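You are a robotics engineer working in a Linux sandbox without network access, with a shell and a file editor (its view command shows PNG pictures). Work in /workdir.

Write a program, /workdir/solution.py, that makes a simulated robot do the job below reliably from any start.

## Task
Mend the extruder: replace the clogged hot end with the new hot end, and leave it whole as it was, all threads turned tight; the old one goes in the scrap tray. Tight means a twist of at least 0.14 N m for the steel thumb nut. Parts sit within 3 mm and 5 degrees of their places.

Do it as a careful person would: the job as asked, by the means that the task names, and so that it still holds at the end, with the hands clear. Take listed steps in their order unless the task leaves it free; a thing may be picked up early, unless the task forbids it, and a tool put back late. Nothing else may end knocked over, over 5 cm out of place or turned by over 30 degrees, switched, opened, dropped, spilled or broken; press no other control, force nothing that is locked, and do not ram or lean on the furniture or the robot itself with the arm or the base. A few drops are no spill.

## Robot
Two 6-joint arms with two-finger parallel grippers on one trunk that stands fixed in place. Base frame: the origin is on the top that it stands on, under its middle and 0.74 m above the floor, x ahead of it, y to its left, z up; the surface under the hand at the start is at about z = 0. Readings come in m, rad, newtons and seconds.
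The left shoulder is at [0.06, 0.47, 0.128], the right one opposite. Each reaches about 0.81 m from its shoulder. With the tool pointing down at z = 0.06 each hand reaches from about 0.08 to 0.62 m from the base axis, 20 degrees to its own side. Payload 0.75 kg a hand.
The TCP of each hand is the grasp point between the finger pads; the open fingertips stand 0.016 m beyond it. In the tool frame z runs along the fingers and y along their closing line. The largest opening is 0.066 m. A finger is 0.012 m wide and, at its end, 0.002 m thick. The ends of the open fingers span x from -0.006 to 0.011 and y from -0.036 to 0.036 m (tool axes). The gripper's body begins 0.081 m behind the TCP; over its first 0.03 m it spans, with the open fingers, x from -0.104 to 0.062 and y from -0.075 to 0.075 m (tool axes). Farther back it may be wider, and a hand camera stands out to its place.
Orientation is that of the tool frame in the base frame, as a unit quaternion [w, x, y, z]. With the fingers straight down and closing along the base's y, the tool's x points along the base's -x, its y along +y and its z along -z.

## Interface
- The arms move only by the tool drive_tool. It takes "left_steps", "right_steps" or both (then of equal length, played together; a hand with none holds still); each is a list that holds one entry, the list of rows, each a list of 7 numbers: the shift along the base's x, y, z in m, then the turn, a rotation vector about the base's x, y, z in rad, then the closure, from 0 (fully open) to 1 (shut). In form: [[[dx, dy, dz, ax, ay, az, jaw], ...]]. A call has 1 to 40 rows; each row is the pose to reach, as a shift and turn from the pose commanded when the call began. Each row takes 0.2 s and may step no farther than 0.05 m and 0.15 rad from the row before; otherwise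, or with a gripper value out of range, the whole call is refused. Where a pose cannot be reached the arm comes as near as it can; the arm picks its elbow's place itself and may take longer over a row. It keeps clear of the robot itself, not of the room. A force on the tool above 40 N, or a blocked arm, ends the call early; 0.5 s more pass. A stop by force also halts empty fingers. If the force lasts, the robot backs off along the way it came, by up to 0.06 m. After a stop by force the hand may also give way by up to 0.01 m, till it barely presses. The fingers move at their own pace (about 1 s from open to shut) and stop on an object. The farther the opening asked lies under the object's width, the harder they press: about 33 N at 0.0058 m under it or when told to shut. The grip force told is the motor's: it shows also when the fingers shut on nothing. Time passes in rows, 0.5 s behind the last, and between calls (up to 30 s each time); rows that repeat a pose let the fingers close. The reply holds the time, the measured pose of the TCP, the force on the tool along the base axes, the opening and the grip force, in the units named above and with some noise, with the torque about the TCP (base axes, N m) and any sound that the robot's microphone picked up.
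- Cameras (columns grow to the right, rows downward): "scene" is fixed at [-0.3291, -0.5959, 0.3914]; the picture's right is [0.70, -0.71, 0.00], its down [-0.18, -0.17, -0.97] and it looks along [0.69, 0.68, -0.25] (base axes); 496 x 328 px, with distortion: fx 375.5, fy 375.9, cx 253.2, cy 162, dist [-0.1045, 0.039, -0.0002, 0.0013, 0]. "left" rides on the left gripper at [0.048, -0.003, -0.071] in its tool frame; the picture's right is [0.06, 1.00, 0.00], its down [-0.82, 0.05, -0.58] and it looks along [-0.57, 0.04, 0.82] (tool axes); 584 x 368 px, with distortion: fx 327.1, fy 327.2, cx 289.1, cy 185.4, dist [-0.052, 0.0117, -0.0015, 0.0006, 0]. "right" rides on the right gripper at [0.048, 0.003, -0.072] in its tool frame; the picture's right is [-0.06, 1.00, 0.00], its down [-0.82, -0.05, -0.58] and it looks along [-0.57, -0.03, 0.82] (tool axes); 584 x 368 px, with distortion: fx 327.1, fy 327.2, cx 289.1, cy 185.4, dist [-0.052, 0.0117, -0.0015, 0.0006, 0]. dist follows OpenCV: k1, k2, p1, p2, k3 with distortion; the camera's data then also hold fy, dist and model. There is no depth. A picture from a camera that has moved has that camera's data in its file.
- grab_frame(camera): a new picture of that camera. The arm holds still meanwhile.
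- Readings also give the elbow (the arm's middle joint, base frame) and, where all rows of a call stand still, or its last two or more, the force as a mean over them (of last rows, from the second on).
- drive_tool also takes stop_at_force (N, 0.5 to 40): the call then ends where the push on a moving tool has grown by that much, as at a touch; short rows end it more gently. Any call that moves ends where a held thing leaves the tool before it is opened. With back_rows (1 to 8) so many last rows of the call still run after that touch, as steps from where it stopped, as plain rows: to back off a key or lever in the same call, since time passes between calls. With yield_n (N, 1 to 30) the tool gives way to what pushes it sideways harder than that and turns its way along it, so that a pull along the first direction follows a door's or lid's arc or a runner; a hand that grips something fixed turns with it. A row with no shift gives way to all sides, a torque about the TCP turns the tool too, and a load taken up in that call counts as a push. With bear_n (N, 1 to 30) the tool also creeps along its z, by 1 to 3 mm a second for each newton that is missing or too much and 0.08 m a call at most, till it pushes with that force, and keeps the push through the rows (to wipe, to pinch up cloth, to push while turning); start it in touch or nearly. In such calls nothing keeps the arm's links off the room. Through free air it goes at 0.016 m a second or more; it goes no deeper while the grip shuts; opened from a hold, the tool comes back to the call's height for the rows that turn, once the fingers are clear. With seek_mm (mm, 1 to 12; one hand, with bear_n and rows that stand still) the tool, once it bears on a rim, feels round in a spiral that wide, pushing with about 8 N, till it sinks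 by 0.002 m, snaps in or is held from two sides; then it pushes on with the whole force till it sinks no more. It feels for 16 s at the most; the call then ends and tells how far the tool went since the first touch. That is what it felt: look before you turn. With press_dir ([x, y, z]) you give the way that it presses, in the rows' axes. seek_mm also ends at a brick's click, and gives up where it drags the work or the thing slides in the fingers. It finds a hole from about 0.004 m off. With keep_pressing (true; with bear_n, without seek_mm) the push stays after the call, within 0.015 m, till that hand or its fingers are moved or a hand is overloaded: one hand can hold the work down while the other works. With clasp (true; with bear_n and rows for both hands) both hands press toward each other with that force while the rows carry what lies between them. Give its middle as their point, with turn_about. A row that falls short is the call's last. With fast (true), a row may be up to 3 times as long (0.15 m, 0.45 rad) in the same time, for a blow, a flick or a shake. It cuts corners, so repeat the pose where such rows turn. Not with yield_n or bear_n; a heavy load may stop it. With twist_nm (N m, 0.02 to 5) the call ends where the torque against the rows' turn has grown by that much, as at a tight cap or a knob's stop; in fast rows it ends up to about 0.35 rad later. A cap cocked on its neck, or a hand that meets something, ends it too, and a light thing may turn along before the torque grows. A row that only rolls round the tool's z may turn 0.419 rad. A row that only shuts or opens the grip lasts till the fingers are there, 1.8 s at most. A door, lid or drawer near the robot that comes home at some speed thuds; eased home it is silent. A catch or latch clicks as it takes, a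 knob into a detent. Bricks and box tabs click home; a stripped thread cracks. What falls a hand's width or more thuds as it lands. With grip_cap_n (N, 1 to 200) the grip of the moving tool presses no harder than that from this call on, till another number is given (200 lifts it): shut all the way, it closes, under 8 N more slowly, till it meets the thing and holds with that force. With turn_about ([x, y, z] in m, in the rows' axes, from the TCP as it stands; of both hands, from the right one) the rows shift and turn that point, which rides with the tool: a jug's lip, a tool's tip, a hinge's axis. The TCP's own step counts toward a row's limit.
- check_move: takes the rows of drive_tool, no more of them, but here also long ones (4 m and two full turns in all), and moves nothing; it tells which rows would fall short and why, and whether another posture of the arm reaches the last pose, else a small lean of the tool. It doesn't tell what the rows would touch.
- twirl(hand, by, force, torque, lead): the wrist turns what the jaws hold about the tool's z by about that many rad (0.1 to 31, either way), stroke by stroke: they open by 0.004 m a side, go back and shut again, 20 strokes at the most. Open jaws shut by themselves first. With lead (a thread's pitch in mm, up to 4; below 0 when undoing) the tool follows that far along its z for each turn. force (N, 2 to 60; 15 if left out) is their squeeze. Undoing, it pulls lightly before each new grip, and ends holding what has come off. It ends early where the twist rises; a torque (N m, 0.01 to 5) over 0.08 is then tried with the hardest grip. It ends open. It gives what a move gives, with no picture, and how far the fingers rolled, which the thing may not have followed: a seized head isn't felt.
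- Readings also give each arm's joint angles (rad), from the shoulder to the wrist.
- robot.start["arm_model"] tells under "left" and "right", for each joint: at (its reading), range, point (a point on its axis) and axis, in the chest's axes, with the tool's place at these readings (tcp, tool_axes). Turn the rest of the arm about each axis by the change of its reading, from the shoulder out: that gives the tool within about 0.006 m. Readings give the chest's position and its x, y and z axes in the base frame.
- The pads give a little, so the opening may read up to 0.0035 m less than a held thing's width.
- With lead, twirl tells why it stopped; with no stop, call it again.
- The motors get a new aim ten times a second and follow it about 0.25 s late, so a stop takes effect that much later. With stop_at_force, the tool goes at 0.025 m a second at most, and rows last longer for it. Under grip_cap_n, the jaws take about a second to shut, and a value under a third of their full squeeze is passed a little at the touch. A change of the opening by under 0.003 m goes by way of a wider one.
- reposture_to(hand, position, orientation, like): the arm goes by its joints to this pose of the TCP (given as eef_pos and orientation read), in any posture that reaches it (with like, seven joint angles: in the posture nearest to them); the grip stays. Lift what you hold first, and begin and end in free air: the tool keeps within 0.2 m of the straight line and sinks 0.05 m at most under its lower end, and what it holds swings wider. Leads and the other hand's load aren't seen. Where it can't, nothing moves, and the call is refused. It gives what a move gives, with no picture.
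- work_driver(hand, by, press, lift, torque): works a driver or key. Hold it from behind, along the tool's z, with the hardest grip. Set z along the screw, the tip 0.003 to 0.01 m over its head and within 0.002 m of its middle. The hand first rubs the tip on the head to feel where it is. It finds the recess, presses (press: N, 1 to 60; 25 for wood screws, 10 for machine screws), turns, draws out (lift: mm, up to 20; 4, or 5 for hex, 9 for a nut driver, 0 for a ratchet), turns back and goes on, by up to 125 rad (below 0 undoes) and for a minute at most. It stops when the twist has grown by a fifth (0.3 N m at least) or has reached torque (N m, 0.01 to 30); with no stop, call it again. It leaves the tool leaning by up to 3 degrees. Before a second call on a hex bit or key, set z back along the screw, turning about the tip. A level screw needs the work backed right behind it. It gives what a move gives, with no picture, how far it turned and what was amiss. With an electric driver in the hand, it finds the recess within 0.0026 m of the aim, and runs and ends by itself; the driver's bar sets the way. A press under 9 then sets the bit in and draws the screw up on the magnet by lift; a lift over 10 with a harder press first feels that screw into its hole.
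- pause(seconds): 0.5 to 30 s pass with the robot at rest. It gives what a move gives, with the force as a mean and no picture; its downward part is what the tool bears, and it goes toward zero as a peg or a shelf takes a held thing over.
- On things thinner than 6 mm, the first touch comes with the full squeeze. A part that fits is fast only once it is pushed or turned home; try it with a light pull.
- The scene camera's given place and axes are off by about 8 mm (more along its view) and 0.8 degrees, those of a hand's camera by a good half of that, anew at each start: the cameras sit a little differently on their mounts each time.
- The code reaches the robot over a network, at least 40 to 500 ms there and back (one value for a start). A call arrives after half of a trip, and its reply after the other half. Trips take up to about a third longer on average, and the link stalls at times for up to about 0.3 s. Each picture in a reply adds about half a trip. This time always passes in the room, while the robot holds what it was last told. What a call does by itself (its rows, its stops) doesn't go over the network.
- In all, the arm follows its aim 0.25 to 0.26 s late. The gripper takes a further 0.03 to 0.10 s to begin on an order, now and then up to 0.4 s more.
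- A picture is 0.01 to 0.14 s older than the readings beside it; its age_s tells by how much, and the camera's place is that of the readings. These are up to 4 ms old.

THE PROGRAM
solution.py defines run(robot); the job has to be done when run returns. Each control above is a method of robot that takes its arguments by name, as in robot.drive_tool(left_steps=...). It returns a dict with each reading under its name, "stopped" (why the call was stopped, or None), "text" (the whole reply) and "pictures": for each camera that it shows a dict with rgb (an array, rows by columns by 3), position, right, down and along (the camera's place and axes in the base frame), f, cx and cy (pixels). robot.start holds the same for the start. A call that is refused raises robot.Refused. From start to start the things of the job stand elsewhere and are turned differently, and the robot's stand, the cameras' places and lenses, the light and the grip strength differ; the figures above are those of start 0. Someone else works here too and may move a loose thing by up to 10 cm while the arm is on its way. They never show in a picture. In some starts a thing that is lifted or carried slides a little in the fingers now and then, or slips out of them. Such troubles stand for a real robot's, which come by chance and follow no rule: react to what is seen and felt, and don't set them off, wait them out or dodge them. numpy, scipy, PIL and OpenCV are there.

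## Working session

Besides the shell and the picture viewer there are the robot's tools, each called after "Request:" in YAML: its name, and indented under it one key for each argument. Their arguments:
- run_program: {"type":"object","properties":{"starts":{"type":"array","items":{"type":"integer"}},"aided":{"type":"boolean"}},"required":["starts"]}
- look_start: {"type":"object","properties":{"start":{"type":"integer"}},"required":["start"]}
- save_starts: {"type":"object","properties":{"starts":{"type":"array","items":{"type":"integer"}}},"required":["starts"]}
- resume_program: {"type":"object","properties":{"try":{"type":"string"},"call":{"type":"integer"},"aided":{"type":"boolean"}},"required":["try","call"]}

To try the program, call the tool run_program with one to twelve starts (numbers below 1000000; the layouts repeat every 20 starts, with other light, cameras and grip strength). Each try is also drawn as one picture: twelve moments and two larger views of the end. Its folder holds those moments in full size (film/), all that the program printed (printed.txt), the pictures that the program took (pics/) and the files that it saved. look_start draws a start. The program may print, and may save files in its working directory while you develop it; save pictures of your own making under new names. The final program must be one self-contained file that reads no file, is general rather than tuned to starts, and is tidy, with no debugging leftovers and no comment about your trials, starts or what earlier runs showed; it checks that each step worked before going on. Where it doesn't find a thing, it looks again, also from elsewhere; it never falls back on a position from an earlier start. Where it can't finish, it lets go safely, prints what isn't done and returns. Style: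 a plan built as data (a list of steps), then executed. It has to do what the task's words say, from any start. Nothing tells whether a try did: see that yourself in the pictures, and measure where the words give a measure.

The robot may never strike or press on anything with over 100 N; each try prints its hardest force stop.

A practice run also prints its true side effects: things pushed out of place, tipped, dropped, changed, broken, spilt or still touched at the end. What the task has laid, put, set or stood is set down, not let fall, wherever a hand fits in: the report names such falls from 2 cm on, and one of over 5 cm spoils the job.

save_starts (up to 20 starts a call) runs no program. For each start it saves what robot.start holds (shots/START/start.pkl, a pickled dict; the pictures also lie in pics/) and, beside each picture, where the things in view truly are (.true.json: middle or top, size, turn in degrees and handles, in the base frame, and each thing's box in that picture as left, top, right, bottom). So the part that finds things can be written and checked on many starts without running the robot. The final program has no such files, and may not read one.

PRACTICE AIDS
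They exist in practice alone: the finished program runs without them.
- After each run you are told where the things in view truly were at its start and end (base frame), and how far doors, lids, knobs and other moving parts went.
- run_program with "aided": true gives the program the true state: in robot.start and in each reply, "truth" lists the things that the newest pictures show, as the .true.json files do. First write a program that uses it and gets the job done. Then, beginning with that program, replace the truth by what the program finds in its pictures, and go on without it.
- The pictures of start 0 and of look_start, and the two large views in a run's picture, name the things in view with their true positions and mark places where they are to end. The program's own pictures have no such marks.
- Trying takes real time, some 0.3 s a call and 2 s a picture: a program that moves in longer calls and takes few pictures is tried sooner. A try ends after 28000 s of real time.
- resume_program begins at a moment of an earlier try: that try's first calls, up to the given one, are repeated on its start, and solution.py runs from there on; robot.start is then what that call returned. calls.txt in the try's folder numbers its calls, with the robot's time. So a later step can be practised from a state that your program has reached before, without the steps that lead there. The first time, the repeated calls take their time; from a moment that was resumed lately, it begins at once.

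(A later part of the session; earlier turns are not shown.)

```bash
cd /workdir && cat src/f_scene.py src/c_shapes.py
```

```text
# ---------------------------------------------------------------- the things on the table

PAD = np.array([2.5, 0.0, 14.0]) * MM          # where the finger pads meet a part, in the tool's frame
DEEP_PAD = np.array([3.4, 0.0, 11.0]) * MM
STAND_MIDDLE = 90 * MM * UP
TURNS = [place_mm(0, 0, 0, yaw) for yaw in range(0, 360, 15)]
CELL = 5 * MM                                  # the table is mapped in cells, 0.6 m to each side of the stand
CELLS = np.moveaxis(np.mgrid[-120:121, -120:121, 0:1][..., 0], 0, -1) * CELL
LYING = place_mm(0, 0, 0, pitch=-82.5)         # a hot end that rests on its collar and its heater


class Grip:
    """A way to hold a part; pose is the tool's, in the part's frame."""

    def __init__(self, point, width, opening, yaw=0, tilt=0, roll=0, pad=PAD, cost=0.0):
        self.pose = place_mm(*point, yaw, tilt) @ pose(axes=DOWN) @ place_mm(0, 0, 0, roll) @ pose(-pad)
        self.width, self.opening, self.cost = width * MM, opening * MM, cost


class Thing:
    """A thing on the table. Its pose is in the stand's frame or, while it is held, in the tool's.

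    It lies on the table as in rest, and it looks nearly the same when it is turned into its twin.
    """

    def __init__(self, name, solids, T=None, rest=np.eye(4), twin=None):
        self.name, self.solids, self.pose, self.found, self.holder = name, solids, T, T is not None, None
        self.points = cloud(solids, 4 * MM)
        self.box = np.array([self.points.min(0), self.points.max(0)])
        self.middle, self.twin = self.box.mean(0), twin
        self.rest = shifted(rest, -carry(rest, self.points)[:, 2].min() * UP)

    def guesses(self):
        """Where to look for it: poses with their deviations, the likeliest first."""
        poses = [self.pose] if self.twin is None else [self.pose, self.pose @ self.twin]
        return [(T, spread([4, 4, 1.5], [2, 2, 4])) for T in poses]

    def where(self):
        return self.pose if self.holder is None else self.holder.tool() @ self.pose

    def near_seat(self):
        return False

    def centre(self):
        return carry(self.where(), self.middle)

    def gap(self, points, reach=0.1):
        """About how far each point is from the thing, up to the reach."""
        local = carry(inverse(self.where()), points)
        near = np.maximum(self.box[0] - local, local - self.box[1]).max(1) < reach
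        gaps = np.full(len(points), np.inf)
        if near.any():
            gaps[near] = np.min([solid.gap(local[near]) for solid in self.solids], 0)
        return np.minimum(gaps, reach)


class Part(Thing):
    """A part of the extruder. It is free of its seat once it has risen by the given height.

    It can be put on in its grips; the spare grips serve to get it out of a tight spot.
    """

    def __init__(self, name, solids, seat, rise, grips, spare_grips, round_=False, in_hand=None, **more):
        super().__init__(name, solids, **more)
        self.in_hand, self.seat, self.rise, self.round = in_hand or solids, seat, rise * MM, round_
        self.grips, self.spare_grips, self.grip = grips, spare_grips, None

    def guesses(self):
        if not self.near_seat():
            return super().guesses()
        level = pose(max(self.off_seat()[2], 0.0) * UP, rot(self.round * heading(self.pose[:3, 0]) * UP))
        return [(self.seat @ level, spread([0.6, 0.6, 3], 1))] + super().guesses()[:1]

    def turned(self, T):
        """The poses that look the same as T and that it may be gripped in."""
        return [T @ turn for turn in TURNS] if self.round else [T]

    def off_seat(self):
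        """Shift and turn from the seat to the part; the turn of a round one about its axis doesn't count."""
        T = self.where()
        return np.r_[T[:3, 3] - self.seat[:3, 3], np.cross(UP, T[:3, 2])] if self.round else between(self.seat, T)

    def near_seat(self):
        return norm(self.off_seat()[:2]) < 6 * MM and -6 * MM < self.off_seat()[2] < self.rise


def leaning(point, width, opening, yaws):
    return [Grip(point, width, opening, yaw, tilt, cost=abs(tilt) / 15) for yaw in yaws for tilt in (0, -18, 18, -35, 35)]


def nut_part(name, stud):
    return Part(name, NUT, place_mm(*stud, 98), STUD_TOP - 98, [Grip((0, 0, 4), 18.5, 32)],
                leaning((0, 0, 7), 18.5, 30, [0]), True)


def motor_part(name):
    return Part(name, MOTOR, place_mm(0, 0, 92), STUD_TOP - 92, [Grip((10, 0, 27), 34, 50, yaw) for yaw in (0, 180)],
                leaning((10, 0, 31), 34, 48, (0, 180)), twin=place_mm(2, 0, 0, 180))


def plate_part(name):
    return Part(name, PLATE, place_mm(-2, 0, 80), STUD_TOP - 80, [Grip((0, 0, 5), 53.5, 66, yaw) for yaw in (90, 270)],
                leaning((0, 0, 7.5), 53.5, 66, (90, 270)), twin=place_mm(0, 0, 0, 180))


def hot_end_part(name, solids, in_hand=None):
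    grips = [Grip((0, 0, 14.5), 11, 21, tilt=tilt, pad=DEEP_PAD, cost=abs(tilt - 60) / 10) for tilt in (65, 57, 49)]
    spare = [Grip((0, 0, z), width, width + 11, yaw, tilt, roll, (PAD + DEEP_PAD) / 2, cost + abs(tilt - 83) / 40)
             for z, width, cost in ((-12, 17, 0), (12.5, 11, 0.7), (-43, 14.5, 1.0))
             for yaw in (0, 7.5) for tilt in (83, 63, 103) for roll in (0, 180)]
    return Part(name, solids, place_mm(*SOCKET, 80), 59.5, grips, spare, True, in_hand, rest=LYING)


def seen_as(material, views):
    """The cells of the table where any of the views shows this material."""
    return np.any([(suits > 0.6) & seen for suits, seen in (view.shows(CELLS, material) for view in views)], 0)


class Scene:
    """What is known of the hands and of the things around them."""

    def __init__(self, robot):
        self.robot, self.calibration = robot, Calibration()
        self.hands = [Hand(robot, side, self.calibration) for side in ("right", "left")]
        self.parts = {part.name: part for part in (
            nut_part("right nut", STUDS[0]), nut_part("left nut", STUDS[1]), motor_part("motor unit"), plate_part("clamp plate"),
            hot_end_part("clogged hot end", OLD_HOT_END), hot_end_part("new hot end", NEW_HOT_END, SHADED_HOT_END))}
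        self.stand, self.rack, self.tray = Thing("stand", STAND), Thing("rack", RACK), Thing("tray", TRAY)
        self.own = [Thing("trunk", TRUNK), Thing("foot of an arm", ARM_FOOT), Thing("foot of an arm", ARM_FOOT)]
        self.things = [self.stand, self.rack, self.tray, *self.parts.values(), *self.own]
        self.untouched, self.room, self.caution = True, None, 1.0

    def bodies(self, view, but=()):
        """The known bodies that this view may show."""
        bodies = [(fingers(view.opening, margin=1.5), view.tool)]
        for thing in self.things:
            if thing.found and thing not in but:
                bodies.append((thing.solids, view.tool @ thing.pose if thing.holder is view.hand else thing.where()))
        return bodies

    # Sightings that tell where the hand truly is

    def sight_fingers(self, view):
        """Learns from the fingers' edges how the camera sits on the hand; tells whether they were found."""
        camera, centre = partial(view.hand.camera_on_tool, view.tool), view.tool[:3, 3]
        doubt = self.calibration.doubt(camera, centre)
        fit = fit_edges([(view, [])], [(fingers(view.opening, FINGER), view.tool)], centre, doubt + spread(1, 0.2),
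                        doubt[:3].max() > MM)
        #DEV note('fingers', view.hand.side, mmdeg(fit.twist), round(fit.share, 2), fit.count)
        found = fit.share > 0.7 and fit.count > 200
        if found:
            self.calibration.learn(camera, inverse(fit.motion) @ view.pose, fit, spread(0.3, 0.2))
            view.hand.place(view)
        return found

    def stand_fit(self, view, T, deviation):
        """Fits the stand near the pose T, together with the parts on it as long as none has been touched."""
        bodies = [(STAND, T)] + [(part.solids, T @ part.seat) for part in self.built()]
        others = self.bodies(view, [self.stand] + self.built())
        return fit_edges([(view, others)], bodies, carry(T, STAND_MIDDLE), deviation, deviation[:2].max() > 2.5 * MM)

    def built(self):
        return [part for part in self.parts.values() if self.untouched and part.name != "new hot end"]

    def sight_stand(self, view, guess=None):
        """Learns from the stand's edges where the camera truly was; tells whether they were found."""
        camera = partial(view.hand.camera_on_arm, view.q)
        if guess is None:
            guess, deviation = np.eye(4), 2 * self.calibration.doubt(camera, STAND_MIDDLE) + spread(1.5, 0.7)
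        else:
            deviation = spread(2, 1)
        view.pose, view.tool = inverse(guess) @ view.pose, inverse(guess) @ view.tool
        fit = self.stand_fit(view, np.eye(4), deviation)
        #DEV note('stand', view.hand.side, mmdeg(fit.twist), 'sd', mmdeg(np.sqrt(np.diag(fit.covariance))), round(fit.share, 2), fit.count)
        found = fit.share > 0.55 and fit.count > 70
        if found:
            self.calibration.learn(camera, inverse(fit.motion) @ view.pose, fit, spread(0.15, 0.08))
        view.hand.place(view)
        return found

    def spot_extruder(self, view):
        """The stand's pose as this view has it, found from the blue knob on the motor unit, or None."""
        knob = carry(self.parts["motor unit"].seat, np.array(KNOB) * MM)
        best, found = 0, None
        for pixels in blobs((view.suits[BLUE] > 0.5) & view.valid, 12):
            at = view.on_level(pixels.mean(0), knob[2])
            width = np.sqrt(len(pixels)) * norm(at - view.pose[:3, 3]) / view.f
            if not 4 * MM < width < 13 * MM:
                continue
            for turn in np.array([0, 25, -25]) * DEG:
                T = pose(at - rot(turn * UP) @ knob, rot(turn * UP))
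                fit = self.stand_fit(view, T, spread([3, 3, 12], [4, 4, 6]))
                #DEV note('  knob', at.round(3), round(width / MM, 1), turn, mmdeg(fit.twist), round(fit.share, 2), fit.count)
                if fit.share > 0.55 and fit.count > max(best, 120):
                    best, found = fit.count, fit.motion @ T
                    break
        return found

    # Finding things

    def take_frame(self, T):
        """Makes the frame of the stand, which stands at T, the frame of the job."""
        base = inverse(T) @ self.calibration.base()
        self.calibration.state[-3:] = [base[0, 3], base[1, 3], heading(base[:3, 0])]
        self.stand.pose, self.stand.found = np.eye(4), True
        for part in self.built():
            part.pose, part.found = part.seat, True
        self.place_robot()

    def place_robot(self):
        """Puts the trunk and the feet of the arms where the calibration now has them."""
        for thing, place in zip(self.own, [np.zeros(3)] + [hand.chain.points[0] * [1, 1, 0] for hand in self.hands]):
            thing.pose, thing.found = self.calibration.base() @ pose(place), True

    def map_table(self, views):
        """Notes how far the bare table reaches round each cell."""
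        bare = cv2.morphologyEx(seen_as(TABLE, views).astype(np.uint8), cv2.MORPH_OPEN, np.ones((3, 3), np.uint8))
        self.room = cv2.distanceTransform(bare, cv2.DIST_L2, 5) * CELL

    def spot_leaflet(self, views):
        """Finds the leaflet's foot, the longest straight line where paper begins behind the stand."""
        bare = self.room > 0
        rim = CELLS[seen_as(WHITE, views) & ~bare & np.roll(bare, 2, 0)]
        best = 40
        for yaw in range(-35, 36):
            T = place_mm(0, 0, 0, yaw)
            depth, along, _ = carry(inverse(T), rim).T
            for front in np.arange(0.04, 0.33, 3 * MM):
                near = (np.abs(depth - front - CELL) < CELL) & (rim[:, 0] < 0.36)
                if near.sum() > best:
                    best, foot = near.sum(), T @ pose([front, np.median(along[near]), 0])
        if best > 40:
            along = np.arange(-LEAFLET_WIDTH, LEAFLET_WIDTH, 5.0)
            free = along[self.room_at(carry(foot, np.outer(along, [0, MM, 0]) + [0.02, 0, 0])) > 1.5 * CELL]
            ends = [max(free[free < 0], default=along[0]), min(free[free > 0], default=along[-1])]
            self.things.append(Thing("leaflet", leaflet(ends), foot))
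            #DEV note('leaflet', best, show(inverse(self.calibration.base()) @ foot @ place_mm(LEAFLET_DEPTH / 2, np.mean(ends), 0)), np.diff(ends))

    def blind_spots(self):
        """Patches of the table, the nearest first, that neither were seen bare nor have a known thing on them."""
        cells = CELLS.reshape(-1, 3) + 2 * MM * UP
        clear = np.min([thing.gap(cells, reach=0.02) for thing in self.things if thing.found and not thing.holder], 0)
        unknown = (clear.reshape(self.room.shape) > CELL) & (self.room == 0)
        unknown = cv2.morphologyEx(unknown.astype(np.uint8), cv2.MORPH_OPEN, np.ones((2, 2), np.uint8))
        patches = [CELLS[patch[:, 1], patch[:, 0]] for patch in blobs(unknown, 8, 40) if len(patch) < 900]
        return sorted(patches, key=lambda patch: norm(patch.mean(0)))

    def room_at(self, points):
        index = np.clip(np.rint(points[:, :2] / CELL).astype(int) + len(CELLS) // 2, 0, len(CELLS) - 1)
        return self.room[index[:, 0], index[:, 1]]

    def strangers(self, view, but):
        """The patches of this view that the known things don't explain, each with the height of what is under it."""
        y, x = np.mgrid[0:view.size[1]:2, 0:view.size[0]:2]
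        pixels = np.c_[x.ravel(), y.ravel()]
        depth, material = view.cast(pixels, self.bodies(view, but) + [(TABLE_TOP, np.eye(4))])
        heights = (view.pose[2, 3] + view.rays(pixels)[:, 2] * np.minimum(depth, 2.0)).reshape(x.shape)
        odd = (view.suits[material.reshape(x.shape), y, x] < 0.25) & view.valid[y, x]
        odd = cv2.morphologyEx(odd.astype(np.uint8), cv2.MORPH_OPEN, np.ones((3, 3), np.uint8))
        odd = cv2.morphologyEx(odd, cv2.MORPH_CLOSE, np.ones((3, 3), np.uint8))
        return [(patch * 2, np.median(heights[patch[:, 1], patch[:, 0]])) for patch in blobs(odd, 25)]

    def likeness(self, view, thing, T, others):
        """How well the colours in the view suit the thing at this pose, and how much of it is in sight."""
        pixels = view.project(carry(T, thing.points[::1 + len(thing.points) // 250]))
        depth, material = view.cast(pixels, [(thing.in_hand if thing.holder else thing.solids, T)])
        x, y, seen = view.lookup(pixels)
        hit = np.isfinite(depth) & (material != HIDDEN)
        seen = seen & hit & (view.cast(pixels, others)[0] > depth - 3 * MM)
        suits = np.where(material == ANY, 1 - view.suits[TABLE, y, x], view.suits[material, y, x])
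        heater = suits[seen & (material == HEATER)]
        if seen.sum() <= 10 or thing.holder and len(heater) > 8 and heater.mean() < 0.3:
            return 0.0, 0.0
        return suits[seen].mean(), seen.sum() / hit.sum()

    def match(self, view, thing, T, deviation):
        """How many edge points show the thing near T (0 if it isn't there), and its pose.

        For a held part the deviation is about the pads, along the tool's axes.
        """
        frame, solids, centre = np.eye(4), thing.solids, carry(T, thing.middle)
        if thing.holder:
            frame, solids, centre = inverse(view.tool), thing.in_hand, PAD
        local, others = copy(view), self.bodies(view, [thing])
        local.pose = frame @ view.pose
        fit = fit_edges([(local, [(body, frame @ B) for body, B in others])], [(solids, frame @ T)], centre, deviation)
        T = inverse(frame) @ fit.motion @ frame @ T
        alike = self.likeness(view, thing, T, others)[0]
        #DEV note('match', thing.name, getattr(view, 'n', ''), mmdeg(fit.twist), 'sd', mmdeg(np.sqrt(np.diag(fit.covariance))), 'share %.2f' % fit.share, fit.count, 'alike %.2f' % alike)
        return fit.count * (fit.share > 0.45 and fit.count >= 20 and alike > (0.45 if thing.holder else 0.6)), T

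    def locate(self, view, thing):
        """Finds the thing near where it was; tells whether it is there."""
        best = 0
        for guess, deviation in thing.guesses():
            count, T = self.match(view, thing, guess, deviation)
            if count > best * (1.25 if thing.near_seat() else 1.0):
                best, thing.pose = count, T
        return best > 0

    def search(self, views, thing):
        """Looks for the thing anywhere in these views; tells whether it was found."""
        guesses, size = [], np.sqrt(np.prod(np.sort(thing.box[1] - thing.box[0])[1:]))
        materials = np.unique(np.hstack([solid.material for solid in thing.solids]))
        length = thing.box[1] - thing.box[0]
        anchors = [thing.middle + part * length * UP for part in ((0, 0.2, -0.2) if length.argmax() == 2 else (0,))]
        for view in views:
            others = self.bodies(view, [thing])
            for pixels, level in self.strangers(view, [thing]):
                middle = pixels.mean(0)
                away = norm(view.on_level(middle, level + thing.middle[2]) - view.pose[:3, 3])
                colours = view.suits[materials[materials < ANY]][:, pixels[:, 1], pixels[:, 0]].max(0).mean()
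                if away > 0.5 or colours < 0.3 or not 0.4 < 2 * np.sqrt(len(pixels)) * away / view.f / size < 1.6:
                    continue
                tried = []
                for T, anchor in ((turn @ thing.rest, anchor) for turn in TURNS for anchor in anchors):
                    centre = carry(T, anchor)
                    T = shifted(T, view.on_level(middle, level + centre[2]) - centre)
                    alike, shown = self.likeness(view, thing, T, others)
                    tried.append((alike * np.sqrt(shown) - 0.4 * away, view, T))
                guesses += sorted(tried, key=lambda guess: -guess[0])[:2]
        for score, view, T in sorted((guess for guess in guesses if guess[0] > 0.25), key=lambda guess: -guess[0])[:8]:
            #DEV note('guess', thing.name, view.n, round(score, 2), show(T))
            count, T = self.match(view, thing, T, spread([size * 80 + 3, size * 80 + 3, 3], [3, 3, 9]))
            if count:
                thing.pose, thing.found = T, True
                if thing.twin is not None:
                    self.locate(view, thing)
                return True
        return False


def chamfered(x, half, z, cut, material):
    """A bar along x with its four long edges cut."""
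    ring = [(-half, z[0] + cut), (cut - half, z[0]), (half - cut, z[0]), (half, z[0] + cut),
            (half, z[1] - cut), (half - cut, z[1]), (cut - half, z[1]), (-half, z[1] - cut)]
    return Solid([[[end, *p] for p in ring] for end in x], material)


def bench(x, foot, inner, outer):
    """A plywood bench, 80 mm high, of a foot, two walls and a top."""
    return ([board(x, (-foot, foot), (0, 4), BURNT, WOOD, 2, 2), board(x, (-outer, outer), (70, 80), BURNT, WOOD, 2, 2)]
            + [board(x, y, (4, 70), [WOOD, BURNT], WOOD) for y in ((-outer, -inner), (inner, outer))])


def hot_end(top, body, collar, heater, nozzle, bore):
    """Its origin is under the collar; z points to the stub."""
    return [turned([(6.7, -25.9), (8.9, -23.6), (8.9, 0)], body), turned([(13.4, 0), (13.4, 4.9)], collar),
            turned([(5.9, 4.9), (5.9, 18), (5, 19)], body, top), turned([(2, -36.2), (2, -25.9)], ANY, sides=12),
            turned([(5.2, -50.2), (7.7, -47.8), (7.7, -37.2), (6.7, -36.2)], heater),
            turned([(0.7, -59.5), (3.8, -56.2), (3.8, -50.2)], nozzle, sides=16),
            hole(1.5, 19, material=bore)]


def fingers(opening, material=HIDDEN, margin=0.0):
    """The two fingers in the tool frame."""
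    h, m, solids = opening / 2 / MM, margin, []
    for s in (-1, 1):
        rings = [[(front + m, s * (h + inner - m), z), (back - m, s * (h + inner - m), z),
                  (back - m, s * (h + outer + m), z), (front + m, s * (h + outer + m), z)]
                 for front, back, inner, outer, z in ((19.5, -21.4, 5.5, 26.3, -40), (8.4, -1.5, -0.07, 1.57, 15.4 + m))]
        solids += [Solid(rings, material),
                   board((-40, 23), sorted((s * (h + 8), s * (h + 60))), (-70, -36), HIDDEN)]
    return solids


def leaflet(ends):
    """The wedge that the leaning leaflet takes up; its foot lies along y."""
    side = [(0, 0), (LEAFLET_DEPTH, 0), (LEAFLET_DEPTH, LEAFLET_HEIGHT), (LEAFLET_DEPTH - 8, LEAFLET_HEIGHT)]
    return [Solid([[(x, y, z) for x, z in side] for y in ends], HIDDEN)]


STUDS = [(2, -52), (2, 52)]
SOCKET = (-10, 0)
STUD_TOP = 107.5
STAND = (bench((-38, 34), 88, 62, 72) + [hole(9.6, 80, SOCKET)]
         + [turned([(2, 80), (2, STUD_TOP - 1.3), (0.9, STUD_TOP)], ANY, at=at, sides=10) for at in STUDS])
RACK = bench((-22, 22), 61, 35, 45) + [hole(9.6, 80, (0, y)) for y in (-20, 20)]
TRAY = ([board((-72, 72), (-52, 52), (0, 4), RED, corner=10)]
        + [board((-65, 65), y, (4, 35), RED) for y in ((-55, -50), (50, 55))]
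        + [board(x, (-45, 45), (4, 35), RED) for x in ((-75, -70), (70, 75))]
        + [turned([(8, 4), (8, 35)], RED, at=(x, y), sides=8) for x in (-65, 65) for y in (-45, 45)])
PLATE = [board((-27, 27), (-64, 64), (0, 12), ORANGE, corner=3), hole(7, 12, (-8, 0)),
         *(hole(2.6, 12, (4, y)) for _, y in STUDS)]
KNOB = (-10, 0, 49.5)
MOTOR = [board((-24, 26), (-64, 64), (0, 6), BLACK, corner=3), board((-20, 0), (-17, 17), (6, 42), BLACK),
         *(chamfered(x, 17.5, (7, 41.7), 3, m) for x, m in (((0, 6), STEEL), ((6, 21), BLACK), ((21, 27), STEEL))),
         turned([(3.9, 42), (3.9, KNOB[2] - 1), (2.9, KNOB[2])], BLUE, at=KNOB[:2], sides=16),
         board((-27.5, -20), (-16, 16), (17.5, 34), HIDDEN)]
NUT = [turned([(9.9, 0), (9.9, 12)], ANY, STEEL), hole(2.6, 12)]
NEW_HOT_END = hot_end(WHITE, WHITE, STEEL, HEATER, BRASS, BORE)
SHADED_HOT_END = hot_end(PALE, ANY, ANY, HEATER, BRASS, BORE)
OLD_HOT_END = hot_end(SOOT, SOOT, SOOT, SOOT, SOOT, SOOT)
LEAFLET_WIDTH, LEAFLET_DEPTH, LEAFLET_HEIGHT = 420, 193, 265
TRUNK = [turned([(52, 0), (52, 55), (34, 118)], HIDDEN, sides=12),
         Solid([np.array([[-25, -22, 0], [25, -22, 0], [25, 22, 0], [-25, 22, 0]]) + [x, 0, z]
                for x, z in ((0, 100), (-190, 500))], HIDDEN)]
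TABLE_TOP = [board((-900, 900), (-900, 900), (-20, 0), TABLE)]
ARM_FOOT = [turned([(115, 0), (115, 30)], HIDDEN, sides=12), turned([(75, 30), (75, 170)], HIDDEN, sides=12)]

# Colours are ranges of (brightness, red - green, blue - green), as logarithms and less the table's own.
TABLE_TINT = (4.9, -0.15, -0.18)
COLOURS = {TABLE: ((-0.8, -0.06, -0.06), (0.3, 0.05, 0.05)),
           WOOD: ((-1.0, 0.22, -0.35), (0.4, 0.42, -0.08)),
           BURNT: ((-2.5, 0.15, -0.13), (-1.1, 0.5, 0.2)),
           ORANGE: ((-1.0, 0.6, -1.2), (0.2, 1.0, -0.38)),
           BLACK: ((-2.2, 0.08, 0.05), (-0.62, 0.25, 0.25)),
           STEEL: ((-0.6, 0.08, 0.03), (0.7, 0.25, 0.2)),
           WHITE: ((-0.1, 0.12, 0.05), (0.8, 0.26, 0.18)),
           PALE: ((-1.4, 0.07, -0.03), (0.8, 0.26, 0.2)),
           HEATER: ((-1.1, 0.51, -1.2), (0.2, 0.9, -0.38)),
           BLUE: ((-1.0, -0.7, 0.45), (0.1, -0.1, 1.0)),
           BRASS: ((-1.2, 0.25, -1.3), (0.3, 0.6, -0.4)),
           RED: ((-1.3, 0.7, -0.2), (0.1, 1.4, 0.15)),
           SOOT: ((-2.5, 0.1, -0.3), (-0.5, 0.6, 0.2)),
           FINGER: ((-2.5, 0.05, -0.05), (-0.6, 0.25, 0.2))}
```

```bash
cd /workdir && cat src/g_way.py src/h_looking.py
```

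```text
# ---------------------------------------------------------------- finding room for the hands

BACK = pose([0, 0, -45 * MM])                  # from a grip to where the hand looks at the part first
SIGHT = unit([-0.42, 0, 1])                    # a line from the camera, in the tool's axes, that the fingers leave free
WIDE_BERTH = 14 * MM


@lru_cache(None)
def gripper_points(opening_mm):
    """Points on the gripper, in the tool's frame, and how far each has to keep from things."""
    h = opening_mm / 2
    boxes = [((-27, 27), (-76, 76), (-115, -81)), ((-38, 31), (-23, 23), (-160, -92)),
             ((-114, -35), (-23, 23), (-140, -94)), ((25, 64), (-11, 11), (-96, -66)),
             ((-28, 27), (h + 4, h + 30), (-81, -40)), ((-28, 27), (-h - 30, -h - 4), (-81, -40))]
    points = np.vstack([cloud(fingers(opening_mm * MM)[::2], 3 * MM), cloud([board(*box, HIDDEN) for box in boxes], 9 * MM)])
    return points, np.clip(0.11 * (15 * MM - points[:, 2]), 0, 9 * MM) + 1.5 * MM


def clearance(scene, hand, q, opening, but=(), berth=0.0):
    """The room round the arm and its load at these joint angles, as a multiple of what is needed."""
    tool, (shoulder, elbow, wrist) = hand.tool(q), hand.skeleton(q)
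    points, margins = gripper_points(round(opening / MM))
    if hand.load and hand.load not in but:
        load = carry(hand.load.pose, hand.load.points[::3])
        points, margins = np.vstack([points, load]), np.r_[margins, np.full(len(load), 1.5 * MM)]
    points = carry(tool, points)
    upper = elbow - shoulder
    along = np.clip((points - shoulder) @ upper / (upper @ upper), 0, 1)
    gaps = np.minimum(np.linalg.norm(points - shoulder - along[:, None] * upper, axis=1) - 45 * MM, points[:, 2])
    bones = np.vstack([np.linspace(elbow, wrist, 8), np.linspace(wrist, carry(tool, [0, 0, -0.17]), 2)])
    gaps, thickness = np.r_[gaps, bones[:, 2] - 45 * MM], np.r_[np.zeros(len(points)), np.full(len(bones), 45 * MM)]
    points, margins = np.vstack([points, bones]), np.r_[margins, np.full(len(bones), 8 * MM)]
    for thing in scene.things:
        if thing.pose is not None and thing.holder is None and thing not in but:
            gaps = np.minimum(gaps, thing.gap(points, reach=thickness + 35 * MM) - thickness)
    return float((gaps / (scene.caution * margins + berth)).min())


def route(scene, hand, goal):
    """Joint angles that lead up, across and down to the goal, no higher than needed; or None."""
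    def room(q, berth=0.0):
        return clearance(scene, hand, q, hand.opening, berth=berth)

    def leg(q, level, inward):
        T = hand.tool(q)
        rise = max(level - T[2, 3], 0.0)
        towards = unit((hand.skeleton(q)[0] - T[:3, 3]) * [1, 1, 0])
        path = hand.line(shifted(T, rise * (UP + inward * towards)), q, 15 * MM) if rise else []
        least = min(1.0, room(q) - 0.2) if path else None
        return [q] + path if path is not None and all(room(p) >= least for p in path) else None

    lowest = min(hand.tool()[2, 3], hand.tool(goal)[2, 3])
    for inward, berth in ((0, WIDE_BERTH), (0.7, WIDE_BERTH), (0, WIDE_BERTH / 3), (-0.7, WIDE_BERTH / 3)):
        for level in np.arange(lowest, max(lowest, 0.33) + 0.01, 0.025):
            up, down = leg(hand.q, level, inward), leg(goal, level, inward)
            if up and down:
                far = norm(hand.tool(up[-1])[:3, 3] - hand.tool(down[-1])[:3, 3])
                across = np.linspace(up[-1], down[-1], 2 + int(max(far / 0.02, np.abs(down[-1] - up[-1]).max() / 0.12)))
                if all(room(q, berth) >= 1 for q in across):
                    return up[1:] + list(across[1:]) + down[-2::-1]
    return None


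def travel(scene, hand, T):
    """Takes the hand to the pose T, after the other one has made way."""
    for other in scene.hands:
        if other is not hand:
            park(scene, other)
    goal = hand.joints(T)
    path = None if goal is None else route(scene, hand, goal)
    #DEV note('travel', hand.side, show(T)[:3], None if path is None else (len(path), round(max(hand.tool(q)[2, 3] for q in path), 3)))
    if path is None:
        raise Trouble("there is no free way for the " + hand.side + " hand")
    hand.follow(path)


def overhead(scene, hand, x, y, z, yaw=0):
    """A pose with the fingers down, in the base frame and mirrored for the right hand."""
    return scene.calibration.base() @ place_mm(x, hand.outward * y, z, hand.outward * yaw) @ pose(axes=DOWN)


def park(scene, hand):
    if not hand.parked:
        path = route(scene, hand, hand.joints(overhead(scene, hand, 250, 400, 310)))
        if path is None:
            raise Trouble("the " + hand.side + " hand cannot make way")
        hand.follow(path)
        hand.parked = True


def strain(hand, q):
    """How awkward a posture is: far out, close in, or near the wrist's stops."""
    shoulder, _, wrist = hand.skeleton(q)
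    reach = norm(wrist - shoulder)
    return (2 * reach + 25 * max(reach - 0.53, 0) + 15 * max(0.25 - reach, 0) + 0.2 * abs(q[3])
            + 3 * max(0.7 - q[4], q[4] - 2.0, 0) + 2 * max(abs(q[5]) - 2.6, 0) + 8 * max(0.15 - hand.chain.ease(q), 0))


def stance(scene, hand, part, T, grip, held=None):
    """What it costs to have the part at T in this grip, to come and go; infinite where there is no room."""
    T = shifted(T, -min(carry(T, part.points)[:, 2].min(), 0.0) * UP)
    tool = T @ grip.pose if held is None else shifted(T @ inverse(held), 3 * MM * UP)
    q = hand.joints(tool) if tool[2, 2] < -0.3 else None
    if q is None:
        return np.inf
    rise = part.rise + 15 * MM if norm(T[:3, 3] - part.seat[:3, 3]) < 10 * MM else 35 * MM
    rooms = []
    for other, opening in ((tool, grip.opening), (tool @ BACK, FULL_OPENING), (shifted(tool, rise * UP), grip.opening)):
        near = hand.joints(other, q)
        rooms.append(0 if near is None else clearance(scene, hand, near, opening, [part]))
        if rooms[-1] < 1:
            return np.inf
    turn = 0.0 if held is None else np.abs(q - hand.q)[3:].sum()
    return grip.cost + strain(hand, q) + 0.1 * turn + 4 * abs(tool[2, 1]) - sum(min(room, 2.5) for room in rooms) / 2


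def onward_costs(scene, part, grips, ends):
    """For each hand and grip, the least cost of the poses where the part may go; these may be None for any."""
    return {(hand, grip): 0.0 if ends is None else min((stance(scene, hand, part, T, grip) for T in ends), default=np.inf)
            for hand in scene.hands for grip in grips}


def grip_choices(scene, part, at, onward):
    """The ways to take the part from there, the best first: each a hand, the part's pose and a grip."""
    choices = [(cost + stance(scene, hand, part, T, grip), hand, T, grip)
               for (hand, grip), cost in onward.items() if cost < np.inf for T in part.turned(at)]
    return [choice[1:] for choice in sorted(choices, key=lambda choice: choice[0]) if choice[0] < np.inf]


def best_place(scene, part, poses, enough=60):
    """Of the first of these poses that the held part can be brought to, the one that suits best."""
    choices = []
    for T in poses:
        cost = stance(scene, part.holder, part, T, part.grip, part.pose)
        if cost < np.inf:
            choices.append((cost, T))
        if len(choices) == enough:
            break
    if not choices:
        raise Trouble("there is no room to put the " + part.name)
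    return min(choices, key=lambda choice: choice[0])[1]


def free_spots(scene, part, hand):
    """Poses for the part on the bare table, out of the way of the other work; the handiest come first."""
    half = norm(part.box[1] - part.box[0]) / 2
    cells = CELLS[::4, ::4][scene.room[::4, ::4] > 25 * MM]
    reach = np.linalg.norm((cells - hand.skeleton(hand.q)[0])[:, :2], axis=1)
    cells, reach = cells[(reach > 0.2) & (reach < 0.5)], reach[(reach > 0.2) & (reach < 0.5)]
    costs = np.linalg.norm(cells, axis=1) + 0.8 * np.abs(reach - 0.36)
    others = [thing for thing in scene.things if thing.pose is not None and thing is not part]
    for thing in others:
        wanted = half + (70 if thing is scene.stand or thing.name == "new hot end" else 45) * MM
        costs += 4 * (wanted - thing.gap(cells + 3 * MM * UP, reach=wanted))
    for cell in cells[np.argsort(costs)][:400]:
        for T in (turn @ part.rest for turn in TURNS[::2]):
            T = shifted(T, (cell - carry(T, part.middle)) * [1, 1, 0])
            points = carry(T, part.points[::5])
            if scene.room_at(points).min() > 15 * MM and min(thing.gap(points).min() for thing in others) > 28 * MM:
                yield T


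def places_in_tray(scene, part):
    """Poses for a hot end that lies on the floor of the tray."""
    for x, y in ((0, 0), (22, 0), (-22, 0), (0, 18), (0, -18)):
        for T in (turn @ part.rest for turn in TURNS):
            T = shifted(T, np.array([x, y, 4]) * MM - carry(T, part.middle) * [1, 1, 0])
            if (np.abs(carry(T, part.points)[:, :2]).max(0) < np.array([64, 44]) * MM).all():
                yield scene.tray.pose @ T


def viewpoint(target, yaw, pitch, distance, hand):
    """The tool's pose from which its camera sees the target, in front of the fingertips."""
    axes = place_mm(0, 0, 0, yaw, pitch)[:3, :3] @ DOWN
    return pose(target - axes @ (hand.mount()[:3, 3] + distance * SIGHT), axes)


def viewpoints(scene, points, distance, but=()):
    """The hands and poses from which these points are best seen, the best first."""
    choices = []
    for hand in scene.hands:
        for yaw, pitch in ((yaw, pitch) for yaw in range(0, 360, 45) for pitch in (0, 15, -20)):
            T = viewpoint(points.mean(0), yaw, pitch, distance, hand)
            q = hand.joints(T)
            if q is not None and clearance(scene, hand, q, FULL_OPENING, berth=WIDE_BERTH) >= 1:
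                view = hand.imagine(q)
                shown = view.in_sight(points, scene.bodies(view, but)).mean()
                choices.append((strain(hand, q) - 6 * shown + 0.05 * np.abs(q - hand.q).sum() + 0.4 * hand.parked, hand, T))
    return [choice[1:] for choice in sorted(choices, key=lambda choice: choice[0])]

# ---------------------------------------------------------------- looking around

SWEEP = [(130, 40, 0), (110, 260, 0), (240, 260, 0), (270, 390, -90), (280, 160, -90), (160, 150, -135),
         (220, 270, 180)]                                                     # x, y and yaw of the hand, high up
ROUND_THE_STAND = [(0, 0, 230), (-45, -15, 230), (-90, -20, 230), (-90, 0, 200), (-125, -10, 200), (-60, 0, 190),
                   (-20, -25, 190), (35, 0, 190), (-70, -30, 190), (-10, 0, 165)]    # yaw, pitch and distance


def look_from(scene, hand, T):
    """A view from this pose with the fingers open, or None if the hand can't get there."""
    q = hand.joints(T)
    if q is None or route(scene, hand, q) is None:
        return None
    travel(scene, hand, T)
    hand.set_opening(FULL_OPENING)
    return hand.look()


def sweep(scene, hand):
    """Views of this hand's side of the table, one after the other."""
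    for x, y, yaw in SWEEP:
        view = look_from(scene, hand, overhead(scene, hand, x, y, 285, yaw))
        if view:
            yield view


def circle(scene, hand, farther=0.0):
    """Views of the stand from several sides."""
    for yaw, pitch, distance in ROUND_THE_STAND:
        T = viewpoint(STAND_MIDDLE, hand.outward * yaw, pitch, distance * MM + farther, hand)
        view = look_from(scene, hand, T)
        if view:
            yield view


def find_extruder(scene):
    """Finds the stand, whose frame is the frame of the job from then on."""
    for view in (view for hand in scene.hands for view in sweep(scene, hand)):
        scene.sight_fingers(view)
        T = scene.spot_extruder(view)
        if T is not None:
            scene.take_frame(T)
            scene.sight_stand(view, T)
            return
    raise Trouble("the extruder is not in sight")


def calibrate(scene, side):
    """Learns how this hand truly stands, from its own fingers and from the stand."""
    hand = scene.hands[side == "left"]
    for view in circle(scene, hand, 50 * MM):
        if scene.sight_fingers(view):
            T = scene.spot_extruder(view)
            if T is not None and scene.sight_stand(view, T):
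                break
    else:
        raise Trouble("the " + side + " camera doesn't show the fingers and the extruder")
    if sum(scene.sight_fingers(view) & scene.sight_stand(view) for view in circle(scene, hand)) < 2:
        raise Trouble("the " + side + " hand has too few views of the extruder")
    scene.place_robot()


def survey(scene):
    """Maps the bare table and finds what stands on it."""
    views = [view for hand in scene.hands[::-1] for view in sweep(scene, hand)]
    scene.map_table(views)
    if not any(thing.name == "leaflet" for thing in scene.things):
        scene.spot_leaflet(views)
    for thing in (scene.rack, scene.tray, scene.parts["new hot end"]):
        scene.search(views, thing)
    for thing in (scene.tray, scene.parts["new hot end"]):
        if not thing.found:
            find(scene, thing)


def watch(scene, points, distance, count, but=()):
    """Views of these points from so many sides, one after the other."""
    used = []
    for hand, T in viewpoints(scene, points, distance, but):
        if len(used) < count and all(T[:3, 0] @ axis < 0.5 for axis in used):
            view = look_from(scene, hand, T)
            if view:
                used.append(T[:3, 0])
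                yield view


def spot(scene, view, thing):
    """Finds the thing in this view, near where it was or else anywhere; tells whether it is there."""
    thing.found = scene.locate(view, thing) or scene.search([view], thing)
    return thing.found


def check_on(scene, hand, part):
    """Looks at the part that lies before this hand; tells whether it is there."""
    hand.set_opening(FULL_OPENING)
    view = hand.look()
    if part.near_seat():
        scene.sight_stand(view)
    return spot(scene, view, part)


def find(scene, thing):
    """Looks for a thing where it last was, then all over the table, then into the corners."""
    thing.found = False
    if thing.pose is not None:
        points = carry(thing.pose, thing.points[::1 + len(thing.points) // 60])
        for view in watch(scene, points, 0.24, 2, [thing]):
            scene.sight_stand(view)
            if spot(scene, view, thing):
                return
        views = []
        for view in (view for hand in sorted(scene.hands, key=lambda hand: hand.parked) for view in sweep(scene, hand)):
            views.append(view)
            if scene.search([view], thing):
                return
        scene.map_table(views)
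    for patch in scene.blind_spots()[:12]:
        if any(scene.search([view], thing) for view in watch(scene, patch + 10 * MM * UP, 0.24, 2, [thing])):
            return
    raise Trouble("the " + thing.name + " is not in sight")


def look_in_hand(scene, part, view=None):
    """Finds how the part lies in the fingers, where it may have slid or swung; tells whether it was seen."""
    view, best = view or part.holder.look(), (0, None)
    slid, swung = spread([4, 1.5, 4], [2, 4, 2]), spread([1, 0.5, 1], [5, 8, 5])
    for swings, doubts in (((0, -7, 7), [spread([2, 1, 2], [2, 4, 2])]), ((0, -12, 12, -26, 26, -40, 40, -54, 54), [slid, swung])):
        for swing in swings:
            T = view.tool @ nudge(spread(0, [0, swing, 0]), PAD) @ part.pose
            for doubt in doubts:
                count, T = scene.match(view, part, T, doubt)
            if count > 1.15 * best[0]:
                best = count, T
        if best[0]:
            part.pose = inverse(view.tool) @ best[1]
            #DEV note('in hand', part.name, mmdeg(between(inverse(part.grip.pose), part.pose)))
            return True
    return False
```

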